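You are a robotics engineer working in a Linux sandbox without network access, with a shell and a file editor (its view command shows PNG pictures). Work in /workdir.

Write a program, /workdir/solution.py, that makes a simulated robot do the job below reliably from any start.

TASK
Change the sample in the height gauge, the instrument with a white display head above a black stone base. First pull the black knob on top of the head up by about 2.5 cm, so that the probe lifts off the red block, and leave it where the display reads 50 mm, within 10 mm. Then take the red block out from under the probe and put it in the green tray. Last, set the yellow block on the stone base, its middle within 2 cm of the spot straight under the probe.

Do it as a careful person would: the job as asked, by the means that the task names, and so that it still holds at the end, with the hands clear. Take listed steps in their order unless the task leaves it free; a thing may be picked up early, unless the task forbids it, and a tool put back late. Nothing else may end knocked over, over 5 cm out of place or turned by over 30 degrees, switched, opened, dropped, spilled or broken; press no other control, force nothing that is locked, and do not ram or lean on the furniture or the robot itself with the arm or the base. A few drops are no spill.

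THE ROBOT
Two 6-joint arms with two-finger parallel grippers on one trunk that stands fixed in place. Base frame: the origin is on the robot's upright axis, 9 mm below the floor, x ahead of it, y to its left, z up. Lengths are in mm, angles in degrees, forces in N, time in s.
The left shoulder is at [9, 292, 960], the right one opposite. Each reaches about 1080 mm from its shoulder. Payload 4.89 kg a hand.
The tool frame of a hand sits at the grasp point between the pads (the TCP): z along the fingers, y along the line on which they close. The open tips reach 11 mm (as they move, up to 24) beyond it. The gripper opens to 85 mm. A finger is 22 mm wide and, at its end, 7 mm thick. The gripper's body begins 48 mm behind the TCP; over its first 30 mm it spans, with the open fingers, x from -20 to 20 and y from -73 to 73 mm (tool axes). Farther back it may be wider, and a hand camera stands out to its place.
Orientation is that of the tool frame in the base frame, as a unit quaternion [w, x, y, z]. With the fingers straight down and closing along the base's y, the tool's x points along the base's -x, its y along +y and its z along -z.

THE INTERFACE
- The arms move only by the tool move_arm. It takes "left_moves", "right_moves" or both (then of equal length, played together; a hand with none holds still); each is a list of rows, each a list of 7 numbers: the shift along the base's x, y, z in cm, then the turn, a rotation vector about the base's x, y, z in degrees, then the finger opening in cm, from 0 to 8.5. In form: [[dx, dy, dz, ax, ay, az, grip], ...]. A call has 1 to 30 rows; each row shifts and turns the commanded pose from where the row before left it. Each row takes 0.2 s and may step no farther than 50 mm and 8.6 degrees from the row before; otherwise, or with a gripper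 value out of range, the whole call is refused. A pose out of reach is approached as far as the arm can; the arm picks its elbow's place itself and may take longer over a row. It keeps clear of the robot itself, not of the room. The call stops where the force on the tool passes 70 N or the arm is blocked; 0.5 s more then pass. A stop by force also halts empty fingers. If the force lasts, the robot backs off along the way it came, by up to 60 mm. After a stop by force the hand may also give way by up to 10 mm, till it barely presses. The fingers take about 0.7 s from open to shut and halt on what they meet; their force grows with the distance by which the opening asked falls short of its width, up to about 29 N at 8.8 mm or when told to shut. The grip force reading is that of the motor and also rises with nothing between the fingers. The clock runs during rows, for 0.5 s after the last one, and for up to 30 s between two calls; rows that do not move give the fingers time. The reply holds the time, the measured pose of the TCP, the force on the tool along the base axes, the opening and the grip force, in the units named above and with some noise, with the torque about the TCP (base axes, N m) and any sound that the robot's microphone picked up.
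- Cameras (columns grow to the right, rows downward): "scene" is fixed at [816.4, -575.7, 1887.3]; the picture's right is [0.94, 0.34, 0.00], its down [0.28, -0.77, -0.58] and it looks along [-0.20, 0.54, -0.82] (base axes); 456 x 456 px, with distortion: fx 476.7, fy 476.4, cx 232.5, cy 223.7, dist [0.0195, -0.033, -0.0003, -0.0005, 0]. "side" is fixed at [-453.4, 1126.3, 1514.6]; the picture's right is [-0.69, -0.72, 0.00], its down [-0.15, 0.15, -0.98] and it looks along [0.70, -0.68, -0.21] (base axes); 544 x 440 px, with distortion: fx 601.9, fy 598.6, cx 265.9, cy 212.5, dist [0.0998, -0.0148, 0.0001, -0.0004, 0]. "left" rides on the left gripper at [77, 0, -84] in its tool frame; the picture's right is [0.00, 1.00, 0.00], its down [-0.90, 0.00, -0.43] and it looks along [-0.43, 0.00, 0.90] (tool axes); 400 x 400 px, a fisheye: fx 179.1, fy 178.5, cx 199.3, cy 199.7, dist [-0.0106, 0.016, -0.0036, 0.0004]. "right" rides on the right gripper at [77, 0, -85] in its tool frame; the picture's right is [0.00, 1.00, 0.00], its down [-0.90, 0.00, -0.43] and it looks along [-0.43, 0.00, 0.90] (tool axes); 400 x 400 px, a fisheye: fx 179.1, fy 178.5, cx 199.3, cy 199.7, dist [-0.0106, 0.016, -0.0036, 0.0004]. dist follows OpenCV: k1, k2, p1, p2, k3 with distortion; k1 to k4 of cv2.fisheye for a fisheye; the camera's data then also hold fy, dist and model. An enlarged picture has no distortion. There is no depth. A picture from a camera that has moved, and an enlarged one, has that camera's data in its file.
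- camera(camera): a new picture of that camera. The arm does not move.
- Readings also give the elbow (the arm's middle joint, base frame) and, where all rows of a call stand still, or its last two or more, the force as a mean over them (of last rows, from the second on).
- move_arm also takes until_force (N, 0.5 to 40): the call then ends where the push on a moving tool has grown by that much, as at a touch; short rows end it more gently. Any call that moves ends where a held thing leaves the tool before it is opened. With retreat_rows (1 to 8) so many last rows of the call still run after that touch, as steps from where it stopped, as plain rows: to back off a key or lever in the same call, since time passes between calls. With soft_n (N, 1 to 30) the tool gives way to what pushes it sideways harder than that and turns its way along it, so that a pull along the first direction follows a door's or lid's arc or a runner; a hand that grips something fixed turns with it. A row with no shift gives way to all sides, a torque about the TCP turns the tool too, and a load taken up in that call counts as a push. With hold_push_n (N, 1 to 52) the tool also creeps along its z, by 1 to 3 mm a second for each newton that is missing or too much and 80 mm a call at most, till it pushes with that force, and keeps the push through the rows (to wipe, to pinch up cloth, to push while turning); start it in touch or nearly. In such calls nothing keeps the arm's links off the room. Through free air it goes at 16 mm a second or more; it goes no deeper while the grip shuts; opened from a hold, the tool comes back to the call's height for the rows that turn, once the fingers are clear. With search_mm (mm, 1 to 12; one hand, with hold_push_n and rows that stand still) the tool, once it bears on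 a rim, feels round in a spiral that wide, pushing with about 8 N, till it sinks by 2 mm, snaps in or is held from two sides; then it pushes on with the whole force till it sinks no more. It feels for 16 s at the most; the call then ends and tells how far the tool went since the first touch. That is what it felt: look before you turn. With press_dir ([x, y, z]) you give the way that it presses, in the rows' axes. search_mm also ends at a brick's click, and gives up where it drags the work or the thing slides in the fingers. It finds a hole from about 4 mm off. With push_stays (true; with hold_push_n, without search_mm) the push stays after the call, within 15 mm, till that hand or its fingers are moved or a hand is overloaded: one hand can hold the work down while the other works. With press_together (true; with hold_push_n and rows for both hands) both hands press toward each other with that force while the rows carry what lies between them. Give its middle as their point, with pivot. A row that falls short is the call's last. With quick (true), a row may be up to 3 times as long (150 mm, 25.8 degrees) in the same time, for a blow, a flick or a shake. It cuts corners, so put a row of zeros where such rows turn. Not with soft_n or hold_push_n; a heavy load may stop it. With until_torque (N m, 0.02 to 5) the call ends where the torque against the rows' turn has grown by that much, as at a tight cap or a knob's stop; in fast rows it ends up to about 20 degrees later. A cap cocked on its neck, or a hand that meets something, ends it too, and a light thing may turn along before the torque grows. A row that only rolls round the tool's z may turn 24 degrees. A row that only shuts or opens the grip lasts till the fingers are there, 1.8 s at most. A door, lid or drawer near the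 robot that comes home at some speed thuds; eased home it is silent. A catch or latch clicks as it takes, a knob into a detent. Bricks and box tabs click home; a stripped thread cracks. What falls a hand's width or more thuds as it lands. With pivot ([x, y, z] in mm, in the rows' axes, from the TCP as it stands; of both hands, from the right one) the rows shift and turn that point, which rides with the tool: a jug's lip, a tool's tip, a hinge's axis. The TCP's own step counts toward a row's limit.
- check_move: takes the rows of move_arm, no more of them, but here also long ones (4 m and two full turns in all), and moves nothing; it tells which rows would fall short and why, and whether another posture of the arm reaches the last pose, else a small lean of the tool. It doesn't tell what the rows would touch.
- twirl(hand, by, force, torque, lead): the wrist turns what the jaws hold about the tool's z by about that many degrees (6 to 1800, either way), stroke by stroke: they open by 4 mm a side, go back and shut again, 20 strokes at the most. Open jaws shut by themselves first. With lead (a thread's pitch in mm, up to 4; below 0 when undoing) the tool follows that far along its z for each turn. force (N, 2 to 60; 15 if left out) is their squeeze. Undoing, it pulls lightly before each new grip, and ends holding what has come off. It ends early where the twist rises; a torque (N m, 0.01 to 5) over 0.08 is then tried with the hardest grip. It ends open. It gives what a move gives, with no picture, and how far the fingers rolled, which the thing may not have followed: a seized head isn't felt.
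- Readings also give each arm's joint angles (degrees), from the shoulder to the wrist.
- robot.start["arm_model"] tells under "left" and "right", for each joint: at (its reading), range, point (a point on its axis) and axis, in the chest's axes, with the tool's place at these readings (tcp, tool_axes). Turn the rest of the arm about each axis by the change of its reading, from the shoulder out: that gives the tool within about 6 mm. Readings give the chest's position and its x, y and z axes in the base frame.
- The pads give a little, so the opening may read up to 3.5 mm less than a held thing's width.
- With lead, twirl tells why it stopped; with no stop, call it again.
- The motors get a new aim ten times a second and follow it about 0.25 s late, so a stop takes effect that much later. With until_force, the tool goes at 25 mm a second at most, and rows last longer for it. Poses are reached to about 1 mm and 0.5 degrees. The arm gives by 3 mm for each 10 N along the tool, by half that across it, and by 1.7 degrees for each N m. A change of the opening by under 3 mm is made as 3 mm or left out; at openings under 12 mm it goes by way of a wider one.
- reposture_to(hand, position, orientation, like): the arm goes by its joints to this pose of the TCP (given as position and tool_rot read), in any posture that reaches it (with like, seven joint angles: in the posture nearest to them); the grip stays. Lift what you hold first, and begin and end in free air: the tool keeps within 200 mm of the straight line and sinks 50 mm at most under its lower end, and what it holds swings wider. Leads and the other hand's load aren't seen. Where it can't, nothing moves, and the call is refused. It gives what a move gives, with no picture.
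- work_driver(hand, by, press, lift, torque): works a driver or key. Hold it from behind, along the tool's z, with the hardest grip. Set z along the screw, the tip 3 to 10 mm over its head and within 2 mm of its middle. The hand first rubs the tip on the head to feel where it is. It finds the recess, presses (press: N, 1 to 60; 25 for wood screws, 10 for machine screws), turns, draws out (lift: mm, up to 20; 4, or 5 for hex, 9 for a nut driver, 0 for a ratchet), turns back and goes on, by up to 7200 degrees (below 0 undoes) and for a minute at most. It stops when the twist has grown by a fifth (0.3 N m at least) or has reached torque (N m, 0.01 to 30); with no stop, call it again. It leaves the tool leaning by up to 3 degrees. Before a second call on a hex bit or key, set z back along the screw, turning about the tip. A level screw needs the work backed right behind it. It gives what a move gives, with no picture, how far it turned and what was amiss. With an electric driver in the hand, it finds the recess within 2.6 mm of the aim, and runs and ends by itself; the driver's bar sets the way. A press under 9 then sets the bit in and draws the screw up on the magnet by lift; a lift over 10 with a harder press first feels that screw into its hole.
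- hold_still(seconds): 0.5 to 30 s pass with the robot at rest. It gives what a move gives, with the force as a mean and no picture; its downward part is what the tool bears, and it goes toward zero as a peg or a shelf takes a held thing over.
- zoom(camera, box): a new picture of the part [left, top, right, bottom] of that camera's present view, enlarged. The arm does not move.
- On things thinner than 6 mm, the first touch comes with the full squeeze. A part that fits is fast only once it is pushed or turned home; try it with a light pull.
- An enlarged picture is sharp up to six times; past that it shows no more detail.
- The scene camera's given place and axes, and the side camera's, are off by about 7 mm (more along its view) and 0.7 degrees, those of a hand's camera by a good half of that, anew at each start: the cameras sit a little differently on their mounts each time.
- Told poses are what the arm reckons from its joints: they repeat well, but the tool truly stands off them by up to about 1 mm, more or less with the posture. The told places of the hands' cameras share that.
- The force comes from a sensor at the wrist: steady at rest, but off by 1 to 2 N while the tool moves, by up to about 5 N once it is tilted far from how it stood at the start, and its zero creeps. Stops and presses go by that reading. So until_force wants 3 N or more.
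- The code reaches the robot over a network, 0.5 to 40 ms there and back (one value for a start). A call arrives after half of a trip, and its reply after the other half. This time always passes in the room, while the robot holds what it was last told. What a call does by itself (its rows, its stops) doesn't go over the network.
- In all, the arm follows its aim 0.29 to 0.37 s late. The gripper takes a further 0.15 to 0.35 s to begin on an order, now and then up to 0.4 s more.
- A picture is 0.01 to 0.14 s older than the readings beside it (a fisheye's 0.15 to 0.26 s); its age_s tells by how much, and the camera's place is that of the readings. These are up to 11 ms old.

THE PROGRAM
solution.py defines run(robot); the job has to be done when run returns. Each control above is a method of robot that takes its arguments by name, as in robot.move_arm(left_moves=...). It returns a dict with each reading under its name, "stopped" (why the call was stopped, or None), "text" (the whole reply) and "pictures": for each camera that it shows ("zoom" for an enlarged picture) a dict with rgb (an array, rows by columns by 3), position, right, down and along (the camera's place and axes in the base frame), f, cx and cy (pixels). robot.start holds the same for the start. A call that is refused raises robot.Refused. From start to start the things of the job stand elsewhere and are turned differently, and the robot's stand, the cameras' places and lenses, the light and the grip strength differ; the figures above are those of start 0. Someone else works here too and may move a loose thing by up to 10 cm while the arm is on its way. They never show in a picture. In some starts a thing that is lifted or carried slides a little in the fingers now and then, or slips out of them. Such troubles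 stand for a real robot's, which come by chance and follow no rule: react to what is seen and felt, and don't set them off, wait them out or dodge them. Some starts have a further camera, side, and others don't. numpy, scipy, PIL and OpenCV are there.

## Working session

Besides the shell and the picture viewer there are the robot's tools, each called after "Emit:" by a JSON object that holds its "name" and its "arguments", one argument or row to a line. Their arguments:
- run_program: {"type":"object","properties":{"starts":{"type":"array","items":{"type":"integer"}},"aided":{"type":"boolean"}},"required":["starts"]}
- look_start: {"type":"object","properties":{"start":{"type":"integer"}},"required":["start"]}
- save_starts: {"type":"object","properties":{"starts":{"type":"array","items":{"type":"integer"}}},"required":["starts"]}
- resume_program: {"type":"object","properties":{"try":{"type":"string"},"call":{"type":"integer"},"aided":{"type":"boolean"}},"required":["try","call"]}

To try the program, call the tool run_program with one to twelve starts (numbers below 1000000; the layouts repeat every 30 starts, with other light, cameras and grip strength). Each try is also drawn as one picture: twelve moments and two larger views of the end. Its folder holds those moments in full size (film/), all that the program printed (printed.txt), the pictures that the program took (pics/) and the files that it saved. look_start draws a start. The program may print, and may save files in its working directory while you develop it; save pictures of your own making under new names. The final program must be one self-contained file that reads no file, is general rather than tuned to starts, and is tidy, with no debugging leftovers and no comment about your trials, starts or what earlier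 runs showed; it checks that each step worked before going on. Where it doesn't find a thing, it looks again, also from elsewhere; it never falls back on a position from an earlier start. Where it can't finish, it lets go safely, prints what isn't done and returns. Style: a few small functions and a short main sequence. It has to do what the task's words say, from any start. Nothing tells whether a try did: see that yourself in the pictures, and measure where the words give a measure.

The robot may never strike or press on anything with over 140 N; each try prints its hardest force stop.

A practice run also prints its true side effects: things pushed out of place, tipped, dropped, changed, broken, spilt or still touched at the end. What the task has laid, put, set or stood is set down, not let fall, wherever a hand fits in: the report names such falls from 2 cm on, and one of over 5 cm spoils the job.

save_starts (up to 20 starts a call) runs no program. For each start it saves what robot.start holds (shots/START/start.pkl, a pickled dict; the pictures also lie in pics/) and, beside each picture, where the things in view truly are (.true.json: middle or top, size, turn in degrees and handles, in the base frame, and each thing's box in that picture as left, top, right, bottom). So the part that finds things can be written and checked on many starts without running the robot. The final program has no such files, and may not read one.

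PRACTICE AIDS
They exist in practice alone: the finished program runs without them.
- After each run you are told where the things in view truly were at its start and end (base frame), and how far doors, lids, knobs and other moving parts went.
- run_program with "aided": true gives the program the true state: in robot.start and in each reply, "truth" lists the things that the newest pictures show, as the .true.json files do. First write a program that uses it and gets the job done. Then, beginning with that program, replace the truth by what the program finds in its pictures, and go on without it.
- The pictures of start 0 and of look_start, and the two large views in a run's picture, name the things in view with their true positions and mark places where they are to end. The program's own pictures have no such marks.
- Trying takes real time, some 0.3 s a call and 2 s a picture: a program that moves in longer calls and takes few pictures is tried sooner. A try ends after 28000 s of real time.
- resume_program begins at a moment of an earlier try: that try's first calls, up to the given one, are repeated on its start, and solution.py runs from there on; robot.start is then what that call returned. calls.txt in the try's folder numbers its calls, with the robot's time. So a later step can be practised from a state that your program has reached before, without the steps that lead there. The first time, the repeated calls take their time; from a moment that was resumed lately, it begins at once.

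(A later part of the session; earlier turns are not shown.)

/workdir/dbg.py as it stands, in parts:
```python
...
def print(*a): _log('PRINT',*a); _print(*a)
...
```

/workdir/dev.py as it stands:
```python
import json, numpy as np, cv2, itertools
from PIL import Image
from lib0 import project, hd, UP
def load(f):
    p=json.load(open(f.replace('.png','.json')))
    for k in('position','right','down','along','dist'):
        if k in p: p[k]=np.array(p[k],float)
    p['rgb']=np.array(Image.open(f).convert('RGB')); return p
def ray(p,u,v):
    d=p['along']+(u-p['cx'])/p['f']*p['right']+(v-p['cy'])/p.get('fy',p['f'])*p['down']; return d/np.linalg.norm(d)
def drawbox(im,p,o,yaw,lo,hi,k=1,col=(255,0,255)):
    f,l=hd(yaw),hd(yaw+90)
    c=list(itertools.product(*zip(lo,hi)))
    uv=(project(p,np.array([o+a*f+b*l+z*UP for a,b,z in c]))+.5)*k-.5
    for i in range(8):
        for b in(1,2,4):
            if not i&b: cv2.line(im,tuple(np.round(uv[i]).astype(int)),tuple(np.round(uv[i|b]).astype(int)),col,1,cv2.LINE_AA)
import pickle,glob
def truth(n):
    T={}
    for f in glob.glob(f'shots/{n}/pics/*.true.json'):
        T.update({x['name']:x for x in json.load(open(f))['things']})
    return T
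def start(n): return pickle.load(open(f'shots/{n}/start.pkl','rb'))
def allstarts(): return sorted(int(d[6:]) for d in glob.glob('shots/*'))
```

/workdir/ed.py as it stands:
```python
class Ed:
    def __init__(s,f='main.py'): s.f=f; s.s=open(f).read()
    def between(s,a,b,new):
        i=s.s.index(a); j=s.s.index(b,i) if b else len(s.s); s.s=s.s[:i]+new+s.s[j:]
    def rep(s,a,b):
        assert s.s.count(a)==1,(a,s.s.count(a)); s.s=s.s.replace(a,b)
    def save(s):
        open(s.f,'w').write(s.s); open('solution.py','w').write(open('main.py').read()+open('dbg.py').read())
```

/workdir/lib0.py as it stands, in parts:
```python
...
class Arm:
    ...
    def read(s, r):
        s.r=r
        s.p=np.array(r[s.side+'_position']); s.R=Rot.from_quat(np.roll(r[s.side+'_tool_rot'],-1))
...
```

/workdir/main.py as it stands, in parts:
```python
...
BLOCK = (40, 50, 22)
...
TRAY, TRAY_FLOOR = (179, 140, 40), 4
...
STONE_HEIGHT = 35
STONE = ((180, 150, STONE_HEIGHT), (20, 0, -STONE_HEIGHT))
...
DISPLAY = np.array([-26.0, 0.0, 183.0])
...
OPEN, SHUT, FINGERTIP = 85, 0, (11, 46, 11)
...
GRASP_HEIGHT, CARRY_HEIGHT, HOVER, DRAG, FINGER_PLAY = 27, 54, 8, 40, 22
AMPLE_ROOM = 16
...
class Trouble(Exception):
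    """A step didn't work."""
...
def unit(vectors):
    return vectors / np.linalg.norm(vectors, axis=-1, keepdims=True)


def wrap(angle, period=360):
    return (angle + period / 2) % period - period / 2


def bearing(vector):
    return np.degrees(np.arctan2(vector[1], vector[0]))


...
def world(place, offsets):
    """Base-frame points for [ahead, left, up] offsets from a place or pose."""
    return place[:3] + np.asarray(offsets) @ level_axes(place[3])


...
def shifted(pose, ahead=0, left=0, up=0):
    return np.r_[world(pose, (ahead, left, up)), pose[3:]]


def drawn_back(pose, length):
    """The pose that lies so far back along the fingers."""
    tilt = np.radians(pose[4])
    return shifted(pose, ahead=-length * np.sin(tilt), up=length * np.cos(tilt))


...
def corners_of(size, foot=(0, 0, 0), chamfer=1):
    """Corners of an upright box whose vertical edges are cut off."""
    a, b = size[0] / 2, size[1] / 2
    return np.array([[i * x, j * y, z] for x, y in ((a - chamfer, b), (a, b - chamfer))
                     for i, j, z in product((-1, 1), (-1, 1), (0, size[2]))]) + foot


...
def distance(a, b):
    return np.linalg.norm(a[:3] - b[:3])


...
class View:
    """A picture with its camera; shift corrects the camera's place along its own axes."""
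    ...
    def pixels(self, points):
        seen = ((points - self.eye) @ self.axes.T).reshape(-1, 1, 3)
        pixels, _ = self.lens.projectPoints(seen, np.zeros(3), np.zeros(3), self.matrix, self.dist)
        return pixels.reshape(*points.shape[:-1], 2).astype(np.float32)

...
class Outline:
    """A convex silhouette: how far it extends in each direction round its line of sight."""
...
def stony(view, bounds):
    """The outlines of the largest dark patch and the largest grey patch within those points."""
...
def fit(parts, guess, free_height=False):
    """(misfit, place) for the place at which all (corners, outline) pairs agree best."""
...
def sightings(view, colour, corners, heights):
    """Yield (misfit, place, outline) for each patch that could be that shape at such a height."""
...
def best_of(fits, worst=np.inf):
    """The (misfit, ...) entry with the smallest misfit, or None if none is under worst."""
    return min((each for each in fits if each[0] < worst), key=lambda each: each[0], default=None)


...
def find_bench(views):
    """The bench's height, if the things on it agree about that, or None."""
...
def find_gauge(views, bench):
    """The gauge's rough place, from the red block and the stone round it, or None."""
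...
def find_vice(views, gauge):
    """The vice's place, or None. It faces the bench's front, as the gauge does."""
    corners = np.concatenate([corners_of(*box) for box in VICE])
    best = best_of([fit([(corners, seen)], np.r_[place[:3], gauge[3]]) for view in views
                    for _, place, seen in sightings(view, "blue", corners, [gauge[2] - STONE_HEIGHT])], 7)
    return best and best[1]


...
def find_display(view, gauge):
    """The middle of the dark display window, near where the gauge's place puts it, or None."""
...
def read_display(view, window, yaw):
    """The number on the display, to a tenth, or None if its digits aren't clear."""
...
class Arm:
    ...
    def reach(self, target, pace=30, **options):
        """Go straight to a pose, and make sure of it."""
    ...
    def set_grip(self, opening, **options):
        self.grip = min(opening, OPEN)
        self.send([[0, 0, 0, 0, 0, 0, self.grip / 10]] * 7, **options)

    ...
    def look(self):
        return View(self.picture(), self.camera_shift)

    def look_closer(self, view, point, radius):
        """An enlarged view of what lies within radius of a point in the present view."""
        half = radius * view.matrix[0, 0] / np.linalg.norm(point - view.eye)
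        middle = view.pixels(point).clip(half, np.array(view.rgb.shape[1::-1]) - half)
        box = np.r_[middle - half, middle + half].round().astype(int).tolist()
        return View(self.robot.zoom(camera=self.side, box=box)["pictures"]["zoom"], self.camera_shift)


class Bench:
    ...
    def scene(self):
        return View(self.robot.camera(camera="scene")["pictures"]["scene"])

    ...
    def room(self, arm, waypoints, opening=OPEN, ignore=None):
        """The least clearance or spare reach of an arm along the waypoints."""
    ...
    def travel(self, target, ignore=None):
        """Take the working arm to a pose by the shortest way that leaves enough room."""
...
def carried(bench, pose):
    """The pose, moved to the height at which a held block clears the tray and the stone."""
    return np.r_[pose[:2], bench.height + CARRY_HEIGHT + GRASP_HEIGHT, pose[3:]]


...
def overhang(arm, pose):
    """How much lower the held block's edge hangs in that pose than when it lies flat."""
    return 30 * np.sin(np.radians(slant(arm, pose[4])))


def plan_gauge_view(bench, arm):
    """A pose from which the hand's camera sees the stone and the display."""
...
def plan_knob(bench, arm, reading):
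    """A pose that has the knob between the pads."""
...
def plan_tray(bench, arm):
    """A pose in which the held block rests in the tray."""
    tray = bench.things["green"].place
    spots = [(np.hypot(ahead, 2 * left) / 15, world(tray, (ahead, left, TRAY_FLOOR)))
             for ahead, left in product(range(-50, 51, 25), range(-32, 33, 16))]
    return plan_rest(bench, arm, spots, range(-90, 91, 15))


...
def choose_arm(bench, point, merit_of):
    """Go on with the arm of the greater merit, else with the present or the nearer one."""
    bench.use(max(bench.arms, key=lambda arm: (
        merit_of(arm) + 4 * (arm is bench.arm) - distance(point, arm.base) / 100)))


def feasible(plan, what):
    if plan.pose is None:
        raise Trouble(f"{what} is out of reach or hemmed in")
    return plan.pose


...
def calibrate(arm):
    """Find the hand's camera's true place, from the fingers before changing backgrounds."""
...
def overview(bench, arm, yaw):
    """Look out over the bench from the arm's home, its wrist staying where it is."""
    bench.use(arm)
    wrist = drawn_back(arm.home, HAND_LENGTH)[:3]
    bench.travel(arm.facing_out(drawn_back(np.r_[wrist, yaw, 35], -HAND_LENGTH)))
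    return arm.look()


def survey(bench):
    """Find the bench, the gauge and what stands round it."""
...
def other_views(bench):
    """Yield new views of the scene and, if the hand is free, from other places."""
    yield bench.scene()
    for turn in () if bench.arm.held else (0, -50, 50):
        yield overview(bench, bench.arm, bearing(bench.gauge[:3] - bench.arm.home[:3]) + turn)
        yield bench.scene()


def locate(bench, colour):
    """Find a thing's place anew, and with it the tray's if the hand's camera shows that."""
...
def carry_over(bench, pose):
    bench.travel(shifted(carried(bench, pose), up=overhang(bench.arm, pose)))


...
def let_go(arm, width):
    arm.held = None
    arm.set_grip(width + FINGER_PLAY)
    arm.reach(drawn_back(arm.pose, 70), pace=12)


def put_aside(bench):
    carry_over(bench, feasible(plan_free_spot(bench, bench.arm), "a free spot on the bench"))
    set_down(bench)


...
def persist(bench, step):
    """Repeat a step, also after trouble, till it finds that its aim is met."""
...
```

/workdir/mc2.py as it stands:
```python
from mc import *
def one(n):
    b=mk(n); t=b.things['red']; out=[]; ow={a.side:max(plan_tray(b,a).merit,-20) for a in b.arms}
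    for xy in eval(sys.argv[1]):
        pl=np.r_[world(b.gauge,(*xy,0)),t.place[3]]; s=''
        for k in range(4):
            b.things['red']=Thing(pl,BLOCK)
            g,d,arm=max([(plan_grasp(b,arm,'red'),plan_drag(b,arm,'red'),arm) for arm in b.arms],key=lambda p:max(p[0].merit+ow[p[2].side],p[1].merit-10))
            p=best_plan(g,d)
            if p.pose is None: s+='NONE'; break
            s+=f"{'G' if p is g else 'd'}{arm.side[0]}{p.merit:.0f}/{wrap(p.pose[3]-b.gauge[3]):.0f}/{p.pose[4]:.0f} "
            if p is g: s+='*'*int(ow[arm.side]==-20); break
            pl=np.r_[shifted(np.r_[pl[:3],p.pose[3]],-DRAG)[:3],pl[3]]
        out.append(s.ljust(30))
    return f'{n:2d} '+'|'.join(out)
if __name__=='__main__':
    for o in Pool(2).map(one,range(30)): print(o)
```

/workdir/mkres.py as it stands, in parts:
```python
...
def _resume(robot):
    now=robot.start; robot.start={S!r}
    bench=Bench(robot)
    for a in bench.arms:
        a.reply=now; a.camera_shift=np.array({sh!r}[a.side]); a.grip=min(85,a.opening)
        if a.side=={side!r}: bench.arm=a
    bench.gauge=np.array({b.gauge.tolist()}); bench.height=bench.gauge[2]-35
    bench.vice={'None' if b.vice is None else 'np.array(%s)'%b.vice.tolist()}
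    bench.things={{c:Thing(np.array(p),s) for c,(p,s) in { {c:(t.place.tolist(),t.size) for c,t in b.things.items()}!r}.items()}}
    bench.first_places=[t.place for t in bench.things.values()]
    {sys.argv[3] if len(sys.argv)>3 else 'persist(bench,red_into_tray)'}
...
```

```bash
cd /workdir && grep "find_vice\|  gauge" runs/022_start33/log.txt | head -4; grep -B1 "^#75\|^#72" runs/022_start33/log.txt | cut -c1-150; ls runs/022_start33/film runs/022_start33/pics | tr '\n' ' '; cat > solution.py <<'E'
def run(robot):
    for i in range(8):
        r=robot.move_arm(left_moves=[[0,0,0.77,0,0,0,0]])
        print(r['left_position'],r['left_opening'],r['left_grasp_force'],r['left_ft_force'],r['stopped'],[(t['centre'],t['foot_top_z']) for t in r['truth'] if 'marked' in t['name']])
E
```

```text
  gauge [843.1  43.4 884.3  -2.6] ERR [-0.9  1.4 -0.7  0.4] reading 23.6 23.6
  find_vice [ 869.1 -492.8  849.3   -1.9] 0.7s
  gauge [842.6  43.2 884.9  -2.5] ERR [-1.4  1.2 -0.1  0.5] reading 23.6 23.6
  gauge [842.9  43.1 884.7  -2.5] ERR [-1.1  1.1 -0.3  0.5] reading 49.2 49.3
  plan_tray right -4.3 [ 965.9 -272.6  880.7   69.8   46. ] 0.3s
#72 t=103.4 right 19r  [966.8, -272.1, 931.1] F [-0.2, -0.2, 0.6] o 49.9 elb 47.6  
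--
  plan_tray right -4.6 [ 964.6 -266.4  880.7   70.2   46. ] 0.3s
#75 t=106.0 right 1r  [964.4, -266.2, 930.7] F [0.0, -0.7, 0.9] o 49.9 elb 47.7  
runs/022_start33/film: 00_0s.png 01_18s.png 02_25s.png 03_48s.png 04_62s.png 05_85s.png 06_98s.png 07_119s.png 08_128s.png 09_155s.png 10_172s.png 11_196s.png  runs/022_start33/pics: 000_left.json 000_left.png 000_right.json 000_right.png 000_scene.json 000_scene.png 000_side.json 000_side.png 002_left.json 002_left.png 005_left.json 005_left.png 009_left.json 009_left.png 012_right.json 012_right.png 016_right.json 016_right.png 019_right.json 019_right.png 022_scene.json 022_scene.png 026_left.json 026_left.png 032_right.json 032_right.png 036_right.json 036_right.png 040_right.json 040_right.png 041_zoom.json 041_zoom.png 043_right.json 043_right.png 045_right.json 045_right.png 047_right.json 047_right.png 051_right.json 051_right.png 052_zoom.json 052_zoom.png 066_right.json 066_right.png 067_zoom.json 067_zoom.png 069_right.json 069_right.png 073_right.json 073_right.png 081_right.json 081_right.png 089_right.json 089_right.png 097_right.json 097_right.png 100_right.json 100_right.png 101_scene.json 101_scene.png 104_right.json 104_right.png 108_right.json 108_right.png 114_right.json 114_right.png 120_right.json 120_right.png 124_right.json 124_right.png 130_right.json 130_right.png 146_right.json 146_right.png 149_right.json 149_right.png 150_zoom.json 150_zoom.png 152_right.json 152_right.png 154_right.json 154_right.png 
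```

Emit:
{"name": "resume_program", "arguments": {
  "try": "022_start37",
  "call": 99,
  "aided": true
}}

```text
start 37: the program ran to its end; ended at 151 s after 8 calls; force stops 0; side effects: none; picture: runs/023_start37/film.png
truly, at the start (base frame, mm): height gauge probe middle [775.0, 347.0, 1070.0], slid to 46.4 (shut 0.0, open 70.0); test block middle [775.0, 347.0, 902.0], turned -93.0 degrees; finished parts tray middle [983.0, -6.0, 876.0], turned -61.0 degrees; marked drilling block middle [670.0, 111.0, 867.0], turned 34.0 degrees; height gauge anvil top [775.0, 347.0, 891.0], turned -93.0 degrees
truly, at the end (base frame, mm): height gauge probe middle [775.0, 347.0, 1095.0], slid to 21.1 (shut 0.0, open 70.0); test block middle [1004.0, 3.0, 871.0], turned -83.0 degrees; finished parts tray middle [983.0, -6.0, 876.0], turned -61.0 degrees; marked drilling block middle [669.0, 110.0, 867.0], turned 36.0 degrees; height gauge anvil top [775.0, 347.0, 891.0], turned -93.0 degrees; height gauge zero button middle [747.0, 349.0, 1052.0], slid to -0.0 (shut 0.0, open 3.0); height gauge middle [795.0, 347.0, 993.0], turned -93.0 degrees; bench vice jaw middle [689.0, -228.0, 937.0], slid to 0.0 (shut 0.0, open 45.0); bench vice handle middle [537.0, -221.0, 901.0], turned to 0.0 degrees (shut 0.0, open 360.0); test bars drawer middle [785.0, 408.0, 718.0], slid to 0.0 (shut 0.0, open 340.0); nozzles drawer middle [755.0, -251.0, 718.0], slid to 0.0 (shut 0.0, open 340.0)
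truly, parts that move: height gauge probe slides from 0 (shut) to 70 (open) mm: 46.4 at the start, 21 to 46.4 on the way, 21.1 at the end; height gauge zero button slides from 0 (shut) to 3 (open) mm: -0 at the start, -0 to -0 on the way, -0 at the end; bend tester lever turns from 0 (shut) to 70 (open) degrees: -0 at the start, -0 to -0 on the way, -0 at the end; test bars drawer slides from 0 (shut) to 340 (open) mm: 0 at the start, 0 to 0 on the way, 0 at the end; bend tester zero button slides from 0 (shut) to 3 (open) mm: -0 at the start, -0 to -0 on the way, -0 at the end; bend tester ram slides from 0 (shut) to 50 (open) mm: -0 at the start, -0 to -0 on the way, -0 at the end; bench vice jaw slides from 0 (shut) to 45 (open) mm: 0 at the start, 0 to 0 on the way, 0 at the end; nozzles drawer slides from 0 (shut) to 340 (open) mm: 0 at the start, 0 to 0 on the way, 0 at the end
[662.8, 120.0, 892.0] 50.4 22.5 [-1.7, -1.8, -2.1] None [([669.0, 111.0, 874.0], [863.0, 886.0])]
[662.7, 120.1, 899.9] 50.4 22.7 [-1.5, -1.7, -2.3] None [([669.0, 111.0, 882.0], [871.0, 894.0])]
[662.8, 119.9, 906.8] 50.4 23.0 [-1.7, -1.7, -2.2] None [([669.0, 111.0, 889.0], [878.0, 900.0])]
[662.7, 119.9, 914.8] 50.4 23.1 [-1.8, -1.7, -2.3] None [([669.0, 110.0, 898.0], [886.0, 909.0])]
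[662.8, 120.1, 922.6] 50.4 23.0 [-1.4, -1.7, -2.3] None [([669.0, 110.0, 905.0], [894.0, 916.0])]
[663.2, 119.9, 931.1] 50.4 23.0 [-1.8, -1.6, -2.0] None [([669.0, 110.0, 913.0], [902.0, 924.0])]
[662.9, 119.9, 937.9] 39.2 0.0 [-1.7, -1.7, -1.8] stopped in row 1 (left hand): the held thing left the tool; the commanded pose is now the measured one [([669.0, 110.0, 867.0], [856.0, 878.0])]
[663.0, 119.9, 945.8] 0.0 17.3 [-1.7, -1.8, -1.9] None [([669.0, 110.0, 867.0], [856.0, 878.0])]
```

```bash
cd /workdir && cat > droop.py <<'E'
import glob,re,sys
for f in sorted(sum([glob.glob(f'runs/{a}*/log.txt') for a in sys.argv[1:]],[])):
    L=open(f).read().split('\n'); out=[]; prev=None
    for a,b in zip(L,L[1:]):
        m=re.match(r'#(\d+) .*?r .*?\[([-\d.]+), ([-\d.]+), ([-\d.]+)\] F .* o ([\d.]+)',a); n=re.match(r'   ~ (\w+) \[(.*?)\] (\S+) \[(.*?)\]',b)
        if m and n and 36<float(m[5])<61:
            p=[float(m[i]) for i in(2,3,4)]; c=[float(x) for x in n[2].split(',')]; ft=[float(x) for x in n[4].split(',')]
            d=sum((x-y)**2 for x,y in zip(p,c))**.5
            if d<45 and (d>22 or p[2]-ft[0]>33): out.append(f"#{m[1]}{n[1][0]} d{d:.0f} foot{ft[0]-p[2]:.0f} h{ft[1]-ft[0]:.0f}")
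    if out: print(f[5:-8],*out,sep=' | ')
E
python3 droop.py 0
```

```text
009_start4 | #53t d23 foot-28 h22 | #54t d23 foot-29 h22 | #55t d23 foot-30 h23 | #56t d24 foot-30 h23 | #59t d25 foot-30 h23 | #60t d24 foot-30 h23
010_start4 | #140t d23 foot-34 h25 | #141t d23 foot-34 h26 | #145t d24 foot-34 h25 | #146t d23 foot-34 h26 | #147t d23 foot-34 h25 | #148t d23 foot-34 h25 | #151t d23 foot-34 h25 | #152t d23 foot-34 h25 | #153t d23 foot-34 h26 | #154t d23 foot-33 h25 | #155t d24 foot-34 h25 | #156t d23 foot-34 h25 | #157t d23 foot-34 h25 | #158t d23 foot-34 h25
011_start10 | #66t d24 foot-34 h23 | #69t d24 foot-33 h23 | #70t d24 foot-34 h23 | #71t d24 foot-33 h23
011_start12 | #67t d24 foot-34 h23 | #70t d24 foot-34 h23 | #71t d24 foot-34 h23 | #72t d24 foot-33 h22
012_start16 | #69t d25 foot-34 h24 | #72t d25 foot-34 h25 | #73t d25 foot-34 h24 | #74t d25 foot-34 h24 | #98m d24 foot-33 h23 | #99m d30 foot-41 h25
015_start15 | #82t d20 foot-35 h32 | #85t d20 foot-36 h33 | #86t d20 foot-35 h33 | #87t d20 foot-35 h32
015_start18 | #130m d23 foot-32 h23 | #131m d24 foot-33 h26 | #132m d23 foot-32 h25 | #133m d24 foot-32 h25 | #134m d23 foot-32 h25
015_start4 | #117m d28 foot-36 h22 | #118m d28 foot-36 h22 | #119m d28 foot-37 h23 | #120m d28 foot-36 h22
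016_start15 | #43t d25 foot-28 h22 | #44t d25 foot-28 h23 | #45t d25 foot-29 h23 | #46t d25 foot-30 h24 | #47t d26 foot-32 h27 | #50t d25 foot-32 h27 | #51t d25 foot-33 h28 | #52t d25 foot-30 h24
020_start17 | #36t d23 foot-35 h24
021_start25 | #69t d21 foot-33 h30 | #73t d24 foot-35 h28 | #74t d24 foot-35 h28
021_start26 | #73t d24 foot-32 h24 | #76t d22 foot-32 h24 | #77t d23 foot-32 h24 | #78t d23 foot-31 h23 | #102m d23 foot-33 h28 | #103m d23 foot-33 h28 | #104m d23 foot-33 h28 | #105m d23 foot-33 h28
021_start27 | #100t d20 foot-35 h33 | #103t d20 foot-36 h33 | #104t d20 foot-36 h33 | #105t d20 foot-36 h33
021_start29 | #68t d22 foot-30 h24 | #69t d22 foot-33 h29 | #73t d22 foot-33 h29 | #74t d22 foot-33 h29
022_start21 | #76t d24 foot-32 h24 | #77t d24 foot-33 h25 | #78t d24 foot-32 h23
022_start30 | #67t d23 foot-29 h22 | #68t d26 foot-32 h23 | #69t d25 foot-33 h23 | #70t d28 foot-44 h33 | #73t d28 foot-43 h32 | #74t d29 foot-44 h32
022_start32 | #71t d22 foot-31 h24 | #72t d25 foot-35 h25 | #75t d25 foot-34 h25 | #76t d25 foot-34 h25 | #77t d25 foot-34 h25
022_start37 | #71t d23 foot-35 h28 | #74t d24 foot-34 h27 | #75t d24 foot-35 h28 | #76t d24 foot-34 h27 | #77t d24 foot-34 h27
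022_start53 | #70t d25 foot-43 h35 | #73t d29 foot-45 h33 | #80t d30 foot-46 h34 | #81t d30 foot-45 h33 | #82t d30 foot-45 h33 | #104m d25 foot-34 h24 | #105m d24 foot-34 h26 | #106m d25 foot-35 h28 | #107m d25 foot-35 h28 | #108m d24 foot-35 h28 | #109m d24 foot-35 h28
```

```bash
cd /workdir && cat > ev_tray.py <<'E'
import sys,glob,pickle
from main import *
np.set_printoptions(precision=0,suppress=True,linewidth=200)
ims=[]
for f in sorted(sum([glob.glob(f'runs/{a}*/views.pkl') for a in sys.argv[1:]],[])):
    for p in pickle.load(open(f,'rb')):
        if not p.get('held') or p['kind']!='camera' or p['cam']=='scene': continue
        v=View(p['pic'],p['shift']); t=p['T']['finished parts tray']
        b=best_of(sightings(v,'green',corners_of(TRAY,chamfer=10),[p['gauge'][2]-35]))
        print(f[5:-10],p['n'],b and (round(b[0],1),np.r_[b[1][:2]-t['centre'][:2],wrap(b[1][3]-t['yaw'],180)]),end=' | ')
        if not b or b[0]>2.5:
            im=p['pic']['rgb'].copy()
            cv2.polylines(im,[cv2.convexHull(v.pixels(world(np.r_[t['centre'][:2],p['gauge'][2]-35,t['yaw']],corners_of(TRAY,chamfer=10)))).astype(np.int32)],True,(255,0,255))
            ims.append(im)
cv2.imwrite('/tmp/o.png',np.hstack(ims[:4])[...,::-1])
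E
python3 ev_tray.py 015 021 022 | sed 's/np.float64//g; s/array//g'
```

```text
015_start15 84 ((2.8), ([2., 0., 0.])) | 015_start17 72 ((5.2), ([ 2., -1.,  0.])) | 015_start18 101 ((1.5), ([ 2., -3., -1.])) | 015_start20 74 ((2.0), ([0., 4., 0.])) | 015_start4 90 ((2.1), ([ 2.,  2., -1.])) | 021_start24 104 ((2.0), ([ 3.,  1., -1.])) | 021_start25 71 ((1.7), ([ 2., -1., -1.])) | 021_start26 75 ((1.5), ([-0., -2., -1.])) | 021_start27 102 ((1.9), ([ 1., -2.,  1.])) | 021_start28 100 ((2.2), ([ 3., -1., -1.])) | 021_start29 71 ((1.8), ([-1., -2.,  1.])) | 021_start52 74 ((1.8), ([ 7.,  0., -1.])) | 022_start21 74 ((1.1), ([3., 1., 2.])) | 022_start30 72 ((1.1), ([1., 3., 1.])) | 022_start31 75 ((2.0), ([-1.,  4.,  0.])) | 022_start32 74 ((1.7), ([-0., -3., -0.])) | 022_start33 74 ((2.3), ([-1.,  4., -1.])) | 022_start35 71 ((6.2), ([ 2., -0.,  1.])) | 022_start36 77 ((1.2), ([ 2.,  0., -0.])) | 022_start37 73 ((2.2), ([3., 0., 1.])) | 022_start48 71 ((1.5), ([ 2.,  1., -0.])) | 022_start53 72 ((2.4), ([ 3., -2.,  0.])) | 022_start53 75 ((5.8), ([ 3., -2.,  0.])) | 022_start53 79 ((2.8), ([ 3., -2.,  0.])) | 
```

View /tmp/o.png

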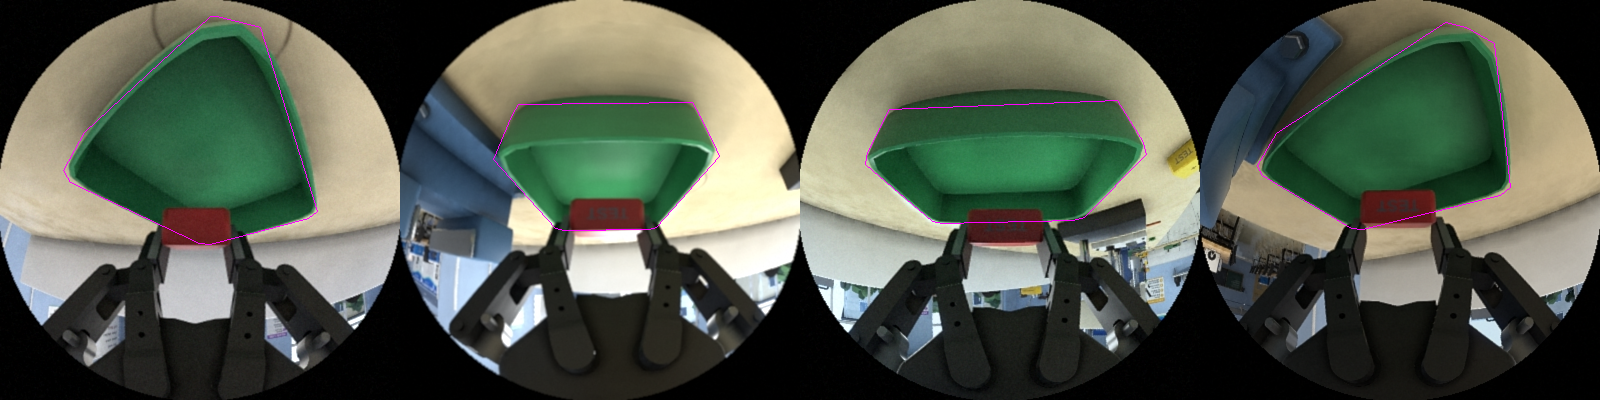

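```bash
cd /workdir && python3 - <<'E'
from ed import Ed
e=Ed()
e.rep('''    trim = 0.35 if colour in ("red", "yellow") else 0  # the blocks are mirrored in the column
''','''    trim = {"blue": 0, "green": 0.15}.get(colour, 0.35)  # cuts off reflections
''')
e.save()
E
python3 ev_tray.py 015 021 022 | sed 's/np.float64//g; s/array//g'; cat ev_spot.py
```

```text
015_start15 84 ((2.8), ([ 2.,  0., -0.])) | 015_start17 72 ((2.3), ([ 2., -1.,  2.])) | 015_start18 101 ((1.5), ([ 2., -3., -1.])) | 015_start20 74 ((2.0), ([0., 4., 0.])) | 015_start4 90 ((2.1), ([2., 0., 0.])) | 021_start24 104 ((2.0), ([ 3.,  1., -1.])) | 021_start25 71 ((1.5), ([ 2., -1., -1.])) | 021_start26 75 ((1.5), ([-0., -2., -1.])) | 021_start27 102 ((1.6), ([ 0., -1.,  0.])) | 021_start28 100 ((2.2), ([ 3., -1., -1.])) | 021_start29 71 ((1.8), ([-1., -2.,  1.])) | 021_start52 74 ((1.8), ([ 7.,  0., -1.])) | 022_start21 74 ((1.1), ([3., 1., 2.])) | 022_start30 72 ((1.1), ([1., 3., 1.])) | 022_start31 75 ((2.0), ([-1.,  4.,  0.])) | 022_start32 74 ((1.7), ([-0., -3., -0.])) | 022_start33 74 ((2.3), ([-1.,  4., -1.])) | 022_start35 71 ((1.7), ([ 1.,  1., -0.])) | 022_start36 77 ((1.2), ([ 2.,  0., -0.])) | 022_start37 73 ((2.0), ([2., 0., 1.])) | 022_start48 71 ((1.5), ([ 2.,  1., -0.])) | 022_start53 72 ((1.8), ([ 2., -1.,  2.])) | 022_start53 75 ((2.5), ([ 3., -2.,  0.])) | 022_start53 79 ((2.5), ([ 3., -2.,  0.])) | import pickle,sys,glob
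from multiprocessing import Pool
from main import *
cv2.setNumThreads(1)
np.set_printoptions(precision=0,suppress=True,linewidth=250)
N={'red':('test block',90),'yellow':('marked drilling block',90),'green':('finished parts tray',0)}
def tp(T,c):
    t=T[N[c][0]]; return np.r_[t['centre'][:2],t['foot_top_z'][0],t['yaw']+N[c][1]]
def one(d):
    P=pickle.load(open(d,'rb')); out=[]; last=None
    for p in P:
        if p['kind']=='zoom' or p['gauge'] is None or p['held']: continue
        if last is not None and np.allclose(last,p['pic']['position'],atol=2): continue
        last=p['pic']['position']
        b=Bench.__new__(Bench); a=p['T']['height gauge anvil']; b.gauge=np.r_[a['top'],a['yaw']+90]; b.height=b.gauge[2]-35
        v=View(p['pic'],p['shift'])
        for c in N:
            b.things={'green':Thing(tp(p['T'],'green'),TRAY)}
            if b.spot(c,v):
                t=tp(p['T'],c); q=b.things[c]; ray=t[:3]-v.eye
                out.append((d[5:-10],p['n'],p['cam'],c,round(distance(q.place,t)),round(abs(wrap(q.place[3]-t[3],180))),q.size[2],round(np.linalg.norm(ray)),round(np.degrees(np.arcsin(-unit(ray)[2])))))
    return out
if __name__=='__main__':
    R=sum(Pool(2).map(one,sorted(sum([glob.glob('runs/'+a+'*/views.pkl') for a in sys.argv[1:]],[]))),[])
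    pickle.dump(R,open('/tmp/spots.pkl','wb')); print(len(R))
    for r in R:
        if r[4]>(45 if r[2]=='scene' else 20) or (r[3]!='green' and r[6]!=22): print(*r)
```

```bash
cd /workdir && python3 - <<'E'
from ed import Ed
e=Ed()
e.between('def other_views(bench):','def locate(','''def other_views(bench):
    """Yield new views from the scene's camera and from other places of the hand."""
    yield bench.scene()
    face_gauge(bench)
    yield from (bench.arm.look(), bench.scene())
    for turn in () if bench.arm.held else (0, -50, 50):
        yield overview(bench, bench.arm, bearing(bench.gauge[:3] - bench.arm.home[:3]) + turn)
        yield bench.scene()


''')
e.rep('''def inspect_gauge(bench):''','''def face_gauge(bench, nudge=(0, 0, 0)):
    bench.travel(shifted(feasible(plan_gauge_view(bench, bench.arm), "the gauge"), *nudge))


def inspect_gauge(bench):''')
e.rep('''        bench.travel(shifted(feasible(plan_gauge_view(bench, bench.arm), "the gauge"), *nudge))
        view''','''        face_gauge(bench, nudge)
        view''')
e.rep('''        bench.travel(feasible(plan_gauge_view(bench, bench.arm), "the gauge"))
''','''        face_gauge(bench)
''')
e.between('def let_go(arm, width):','def put_aside(','''def let_go(bench, opening):
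    """Open the fingers and draw the hand back, or more upward if something stands behind it."""
    arm = bench.arm
    arm.held = None
    arm.set_grip(opening)
    ends = [drawn_back(arm.pose, 70), shifted(arm.pose, -25, 0, 50), shifted(arm.pose, up=50)]
    arm.reach(max(ends, key=lambda end: min(AMPLE_ROOM, bench.room(arm, [(arm.pose + end) / 2, end]))),
              until_force=10)


''')
e.rep('''        let_go(arm, width)
''','''        let_go(bench, width + FINGER_PLAY)
''')
e.rep('''    let_go(arm, arm.opening)
''','''    let_go(bench, arm.opening + FINGER_PLAY)
''')
e.rep('''    arm.reach(drawn_back(arm.pose, 60), pace=12)
''','''    let_go(bench, OPEN)
''')
e.rep('''    arm.set_grip(OPEN)
    arm.reach(drawn_back(arm.pose, 70))
''','''    let_go(bench, OPEN)
''')
e.rep('''def carry_over(bench, pose):
    bench.travel(shifted(carried(bench, pose), up=overhang(bench.arm, pose)))
''','''def carry_over(bench, pose, margin=0):
    bench.travel(shifted(carried(bench, pose), up=overhang(bench.arm, pose) + margin))
''')
e.rep('''        carry_over(bench, feasible(plan_tray(bench, bench.arm), "the tray"))
        if distance''','''        carry_over(bench, feasible(plan_tray(bench, bench.arm), "the tray"), margin=DROOP)
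        if distance''')
e.rep("GRASP_HEIGHT, CARRY_HEIGHT, HOVER, DRAG, FINGER_PLAY = 27, 54, 8, 40, 22","GRASP_HEIGHT, CARRY_HEIGHT, DROOP, HOVER, DRAG, FINGER_PLAY = 27, 54, 10, 8, 40, 22")
e.save()
E
cat mc.py | head -50; cat ev_gauge.py
```

```text
from dev import start,truth,allstarts
from main import *
from multiprocessing import Pool
import time,sys,os
cv2.setNumThreads(1)
np.set_printoptions(precision=0,suppress=True,linewidth=200)
class R: pass
def mk(n):
    T=truth(n); r=R(); r.start=start(n); b=Bench(r)
    a=T['height gauge anvil']; b.gauge=np.r_[a['top'],a['yaw']+90]; b.height=b.gauge[2]-35
    for c,(nm,off,sz) in {'green':('finished parts tray',0,TRAY),'red':('test block',90,BLOCK),'yellow':('marked drilling block',90,BLOCK)}.items():
        t=T[nm]; b.things[c]=Thing(np.r_[t['centre'][:2],t['foot_top_z'][0],t['yaw']+off],sz)
    b.first_places=[t.place for t in b.things.values()]
    b.vice=find_vice([View(r.start['pictures'][c]) for c in('scene','left','right')],b.gauge)
    return b
def free(b,c,pl):
    sz=b.things[c].size; pts=world(pl,[(x*sz[0]/2,y*sz[1]/2,10) for x in np.linspace(-1,1,9) for y in np.linspace(-1,1,9)])
    if c=='red' and not all(is_over(p,b.gauge,*STONE) for p in pts): return False
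    if c=='yellow' and is_over(pl,*b.things['green']): return False
    if local(b.gauge,pts)[:,0].min()<-170: return False
    return min(box_distance(pts,*x).min() for x in b.obstacles(c))>3
def one(n):
    rng=np.random.default_rng(n); out=[]
    for c in sys.argv[2:]:
        for k in range(int(sys.argv[1])):
            b=mk(n) if k==0 else b; 
            if k==0: orig=dict(b.things)
            b.things=dict(orig); t=b.things[c]
            for _ in range(200):
                a=rng.uniform(0,7); pl=t.place+np.r_[np.array([np.cos(a),np.sin(a)])*rng.uniform(35,100),0,0]
                if free(b,c,pl): break
            else: continue
            b.things[c]=Thing(pl,t.size)
            if c=='green': P=[(plan_tray(b,arm),plan_grasp(b,arm,'red')) for arm in b.arms]
            else: P=[(plan_grasp(b,arm,c),(plan_tray if c=='red' else plan_stone)(b,arm)) for arm in b.arms]
            g,d=max(P,key=lambda p:p[0].merit+max(p[1].merit,-100))
            out.append((n,c,local(b.gauge,pl[:3])[:2],[(round(p[0].merit),round(p[1].merit)) for p in P],min(g.merit,d.merit),None if g.pose is None else g.pose[4],None if g.pose is None else round(wrap(g.pose[3]-pl[3],90))))
    return out
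if __name__=='__main__':
    t=time.time(); Rr=sum(Pool(2).map(one,range(30)),[])
    from collections import Counter
    for c in sys.argv[2:]:
        X=[r for r in Rr if r[1]==c]; print(c,len(X),'tilts',dict(Counter(str(r[5]) for r in X)),'skews',dict(Counter(abs(r[6] or 0) for r in X)) if c!='green' else '')
        for r in X:
            if r[4]<float(os.environ.get("LIM",-500)): print("  ",*r[:4],*r[5:])
    print(time.time()-t)
import pickle,sys,glob
from main import *
np.set_printoptions(precision=1,suppress=True,linewidth=250)
stone=corners_of(*STONE); sur=corners_of(np.add(STONE[0], (80, 80, 0)), STONE[1])
for d in sorted(sum([glob.glob('runs/'+a+'*/views.pkl') for a in sys.argv[1:]],[])):
    P=pickle.load(open(d,'rb'))
    zi=[i for i,p in enumerate(P) if p['kind']=='zoom']
    for i in zi[:1]:
        p=P[i-1]; v=View(p['pic'],p['shift']); close=View(P[i]['pic'],p['shift'])
        a=p['T']['height gauge anvil']; g=np.r_[a['top'],a['yaw']+90]
        out=[]
        for grey in stony(v,world(g,sur)):
            m0,g0=fit([(stone,grey)],g,True)
            gg=g0
            for _ in range(2):
                w=find_display(close,gg); 
                if w is None: break
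                m,gg=fit([(stone,grey),(DISPLAY[None],Outline(close,unit(w-close.eye)[None]))],gg,True)
            out+=[f'{m0:4.1f}',local(g,g0[:3]),f'{m:.1f}',local(g,gg[:3]),'|']
        w=find_display(close,g)
        r=best_of(sightings(v,'red',corners_of(BLOCK,chamfer=4),[g[2]]))
        print(d[5:-10],p['cam'][0],*out,'win',local(g,w)-DISPLAY,'red',local(g,r[1][:3]),p['shift'])
```

```bash
cd /workdir && cat > ev_g2.py <<'E'
import pickle,sys,glob
from main import *
np.set_printoptions(precision=0,suppress=True,linewidth=250)
stone=corners_of(*STONE); sur=corners_of(np.add(STONE[0], (80, 80, 0)), STONE[1])
rng=np.random.default_rng(0); R=[]
for d in sorted(sum([glob.glob('runs/'+a+'*/views.pkl') for a in sys.argv[1:]],[])):
    P=pickle.load(open(d,'rb'))
    zi=[i for i,p in enumerate(P) if p['kind']=='zoom']
    for i in zi[:1]+zi[-1:]:
        p=P[i-1]; v=View(p['pic'],p['shift'])
        a=p['T']['height gauge anvil']; g=np.r_[a['top'],a['yaw']+90]; row=[]
        for r in (0,50,100):
            an=rng.uniform(0,7); q=p['gauge']+np.r_[r*np.cos(an),r*np.sin(an),0,0]
            for k in range(3):
                parts=[(stone,s) for s in stony(v,world(q,sur))][:1]
                if not parts: m=99; break
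                m,q=fit(parts,q)
                if r==0 and k==0: row+=[m,distance(q,g)]
            row+=[m,distance(q,g)]
        R.append(row)
        if max(row[1::2])>18 or row[2]>3: print(d[5:-10],np.array(row))
np.set_printoptions(precision=1)
print(np.percentile(R,[50,90,100],axis=0))
E
python3 ev_g2.py 015 021 022
```

```text
015_start15 [ 7. 10.  8. 10.  8. 10.  7. 10.]
015_start15 [5. 1. 5. 1. 5. 1. 5. 1.]
015_start17 [ 8.  5.  8.  5.  8.  5. 20. 49.]
015_start17 [9. 3. 9. 3. 9. 3. 9. 3.]
015_start20 [8. 5. 8. 5. 8. 5. 8. 5.]
015_start20 [ 8.  2.  8.  2. 16. 37. 23. 54.]
015_start4 [ 9.  4.  9.  4. 25. 58.  9.  4.]
015_start4 [11.  1. 11.  1. 11.  1. 11.  1.]
021_start27 [ 6. 18.  6. 18.  6. 18.  6. 18.]
021_start27 [7. 2. 7. 2. 7. 2. 7. 2.]
022_start21 [4. 4. 4. 4. 4. 4. 4. 4.]
022_start30 [ 9.  5.  9.  5. 19. 47.  9.  5.]
022_start30 [ 9.  4.  9.  4. 20. 51.  9.  4.]
022_start31 [10.  6. 10.  6. 10.  6. 10.  6.]
022_start31 [10.  2. 10.  2. 10.  2. 10.  2.]
022_start32 [ 4. 12.  4. 11.  4. 12.  4. 12.]
022_start33 [ 4. 13.  5. 13.  5. 13.  4. 13.]
022_start33 [ 6.  1.  6.  1. 17. 41.  6.  1.]
022_start35 [ 9.  3.  9.  3.  9.  3. 22. 51.]
022_start35 [ 9.  3.  9.  3. 22. 55.  9.  3.]
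022_start36 [ 4. 16.  4. 16.  4. 15.  4. 15.]
022_start37 [ 5. 16.  5. 16.  5. 16.  5. 16.]
022_start37 [7. 3. 7. 3. 7. 3. 7. 3.]
022_start53 [ 4. 13.  4. 13.  4. 12.  4. 12.]
[[ 3.7  3.8  3.7  3.8  3.7  4.6  3.7  4.2]
 [ 9.2 13.   9.3 13.  16.7 39.8 10.1 15.8]
 [11.1 18.  11.1 18.  24.9 58.  22.8 54. ]]
```

```bash
cd /workdir && python3 - <<'E'
from ed import Ed
e=Ed()
e.between('def inspect_gauge(bench):','def other_views(','''def measure_gauge(arm, gauge):
    """(place, reading) of the gauge that the hand's camera shows near that place, or None."""
    view, stone = arm.look(), corners_of(*STONE)
    surroundings = corners_of(np.add(STONE[0], (80, 80, 0)), STONE[1])
    for _ in range(3):
        dark = next(stony(view, world(gauge, surroundings)), None)
        if dark is None:
            return None
        _, gauge = fit([(stone, dark)], gauge)
    close = arm.look_closer(view, world(gauge, DISPLAY), 50)
    for _ in range(2):
        window = find_display(close, gauge)
        if window is None:
            return None
        sight = Outline(close, unit(window - close.eye)[None])
        misfit, gauge = fit([(stone, dark), (DISPLAY[None], sight)], gauge, free_height=True)
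    reading = read_display(close, window, gauge[3])
    return None if reading is None or misfit > 10 else (gauge, reading)


def inspect_gauge(bench):
    """Measure the gauge's place from close by, and return what its display reads."""
    for nudge in ((0, 0, 0), (15, 0, -5), (-25, 15, 15), (-15, -15, -10)):
        face_gauge(bench, nudge)
        measured = measure_gauge(bench.arm, bench.gauge)
        if measured:
            bench.gauge, reading = measured
            return reading
    raise Trouble("the gauge's display can't be read")


''')
e.between('def survey(bench):','def face_gauge(','''def look_round(bench):
    """Note the gauge's rough place, and return the views that it took to find it."""
    views = [bench.scene()]
    for yaws in ((-15, 15), (25, -25), (-50, 50), (60, -60)):
        views += [overview(bench, arm, yaw) for arm, yaw in zip(bench.arms, yaws)]
        height = find_bench(views)
        gauge = height and find_gauge(views, height)
        if gauge is not None:
            bench.gauge = gauge
            return views
    raise Trouble("the gauge isn't to be seen")


''')
e.rep('''def raise_probe(bench):''','''def survey(bench):
    """finding the gauge and what stands round it"""
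    scene, *views = look_round(bench)
    beside = world(bench.gauge, (0, -450, 0))
    nearer = min(bench.arms, key=lambda arm: distance(arm.home, beside))
    views.append(overview(bench, nearer, bearing(beside - nearer.home[:3])))
    choose_arm(bench, bench.gauge,
               lambda arm: plan_gauge_view(bench, arm).merit + plan_knob(bench, arm, BLOCK[2]).merit)
    inspect_gauge(bench)
    bench.vice = find_vice(views, bench.gauge)
    if bench.vice is None:
        bench.vice = find_vice([scene], bench.gauge)
    bench.first_places = [locate(bench, colour) for colour in ("green", "red", "yellow")]
    return True


def raise_probe(bench):''')
e.rep('''        self.arm = self.height = self.gauge = self.vice = None
        self.things = {}
        self.first_places = []
''','''        self.arm = self.gauge = self.vice = None
        self.things = {}
        self.first_places = []

    @property
    def height(self):
        return self.gauge[2] - STONE_HEIGHT
''')
e.rep('''        survey(bench)
''','''        for arm in bench.arms:
            calibrate(arm)
        persist(bench, survey)
''')
e.save()
E
sed -i 's/; b.height=b.gauge\[2\]-35//' mc.py mc2.py ev_spot.py; sed -i 's/; bench.height=bench.gauge\[2\]-35//' mkres.py; python3 -m pyflakes main.py 2>&1 | head
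```

```text
python3.13: No module named pyflakes
```

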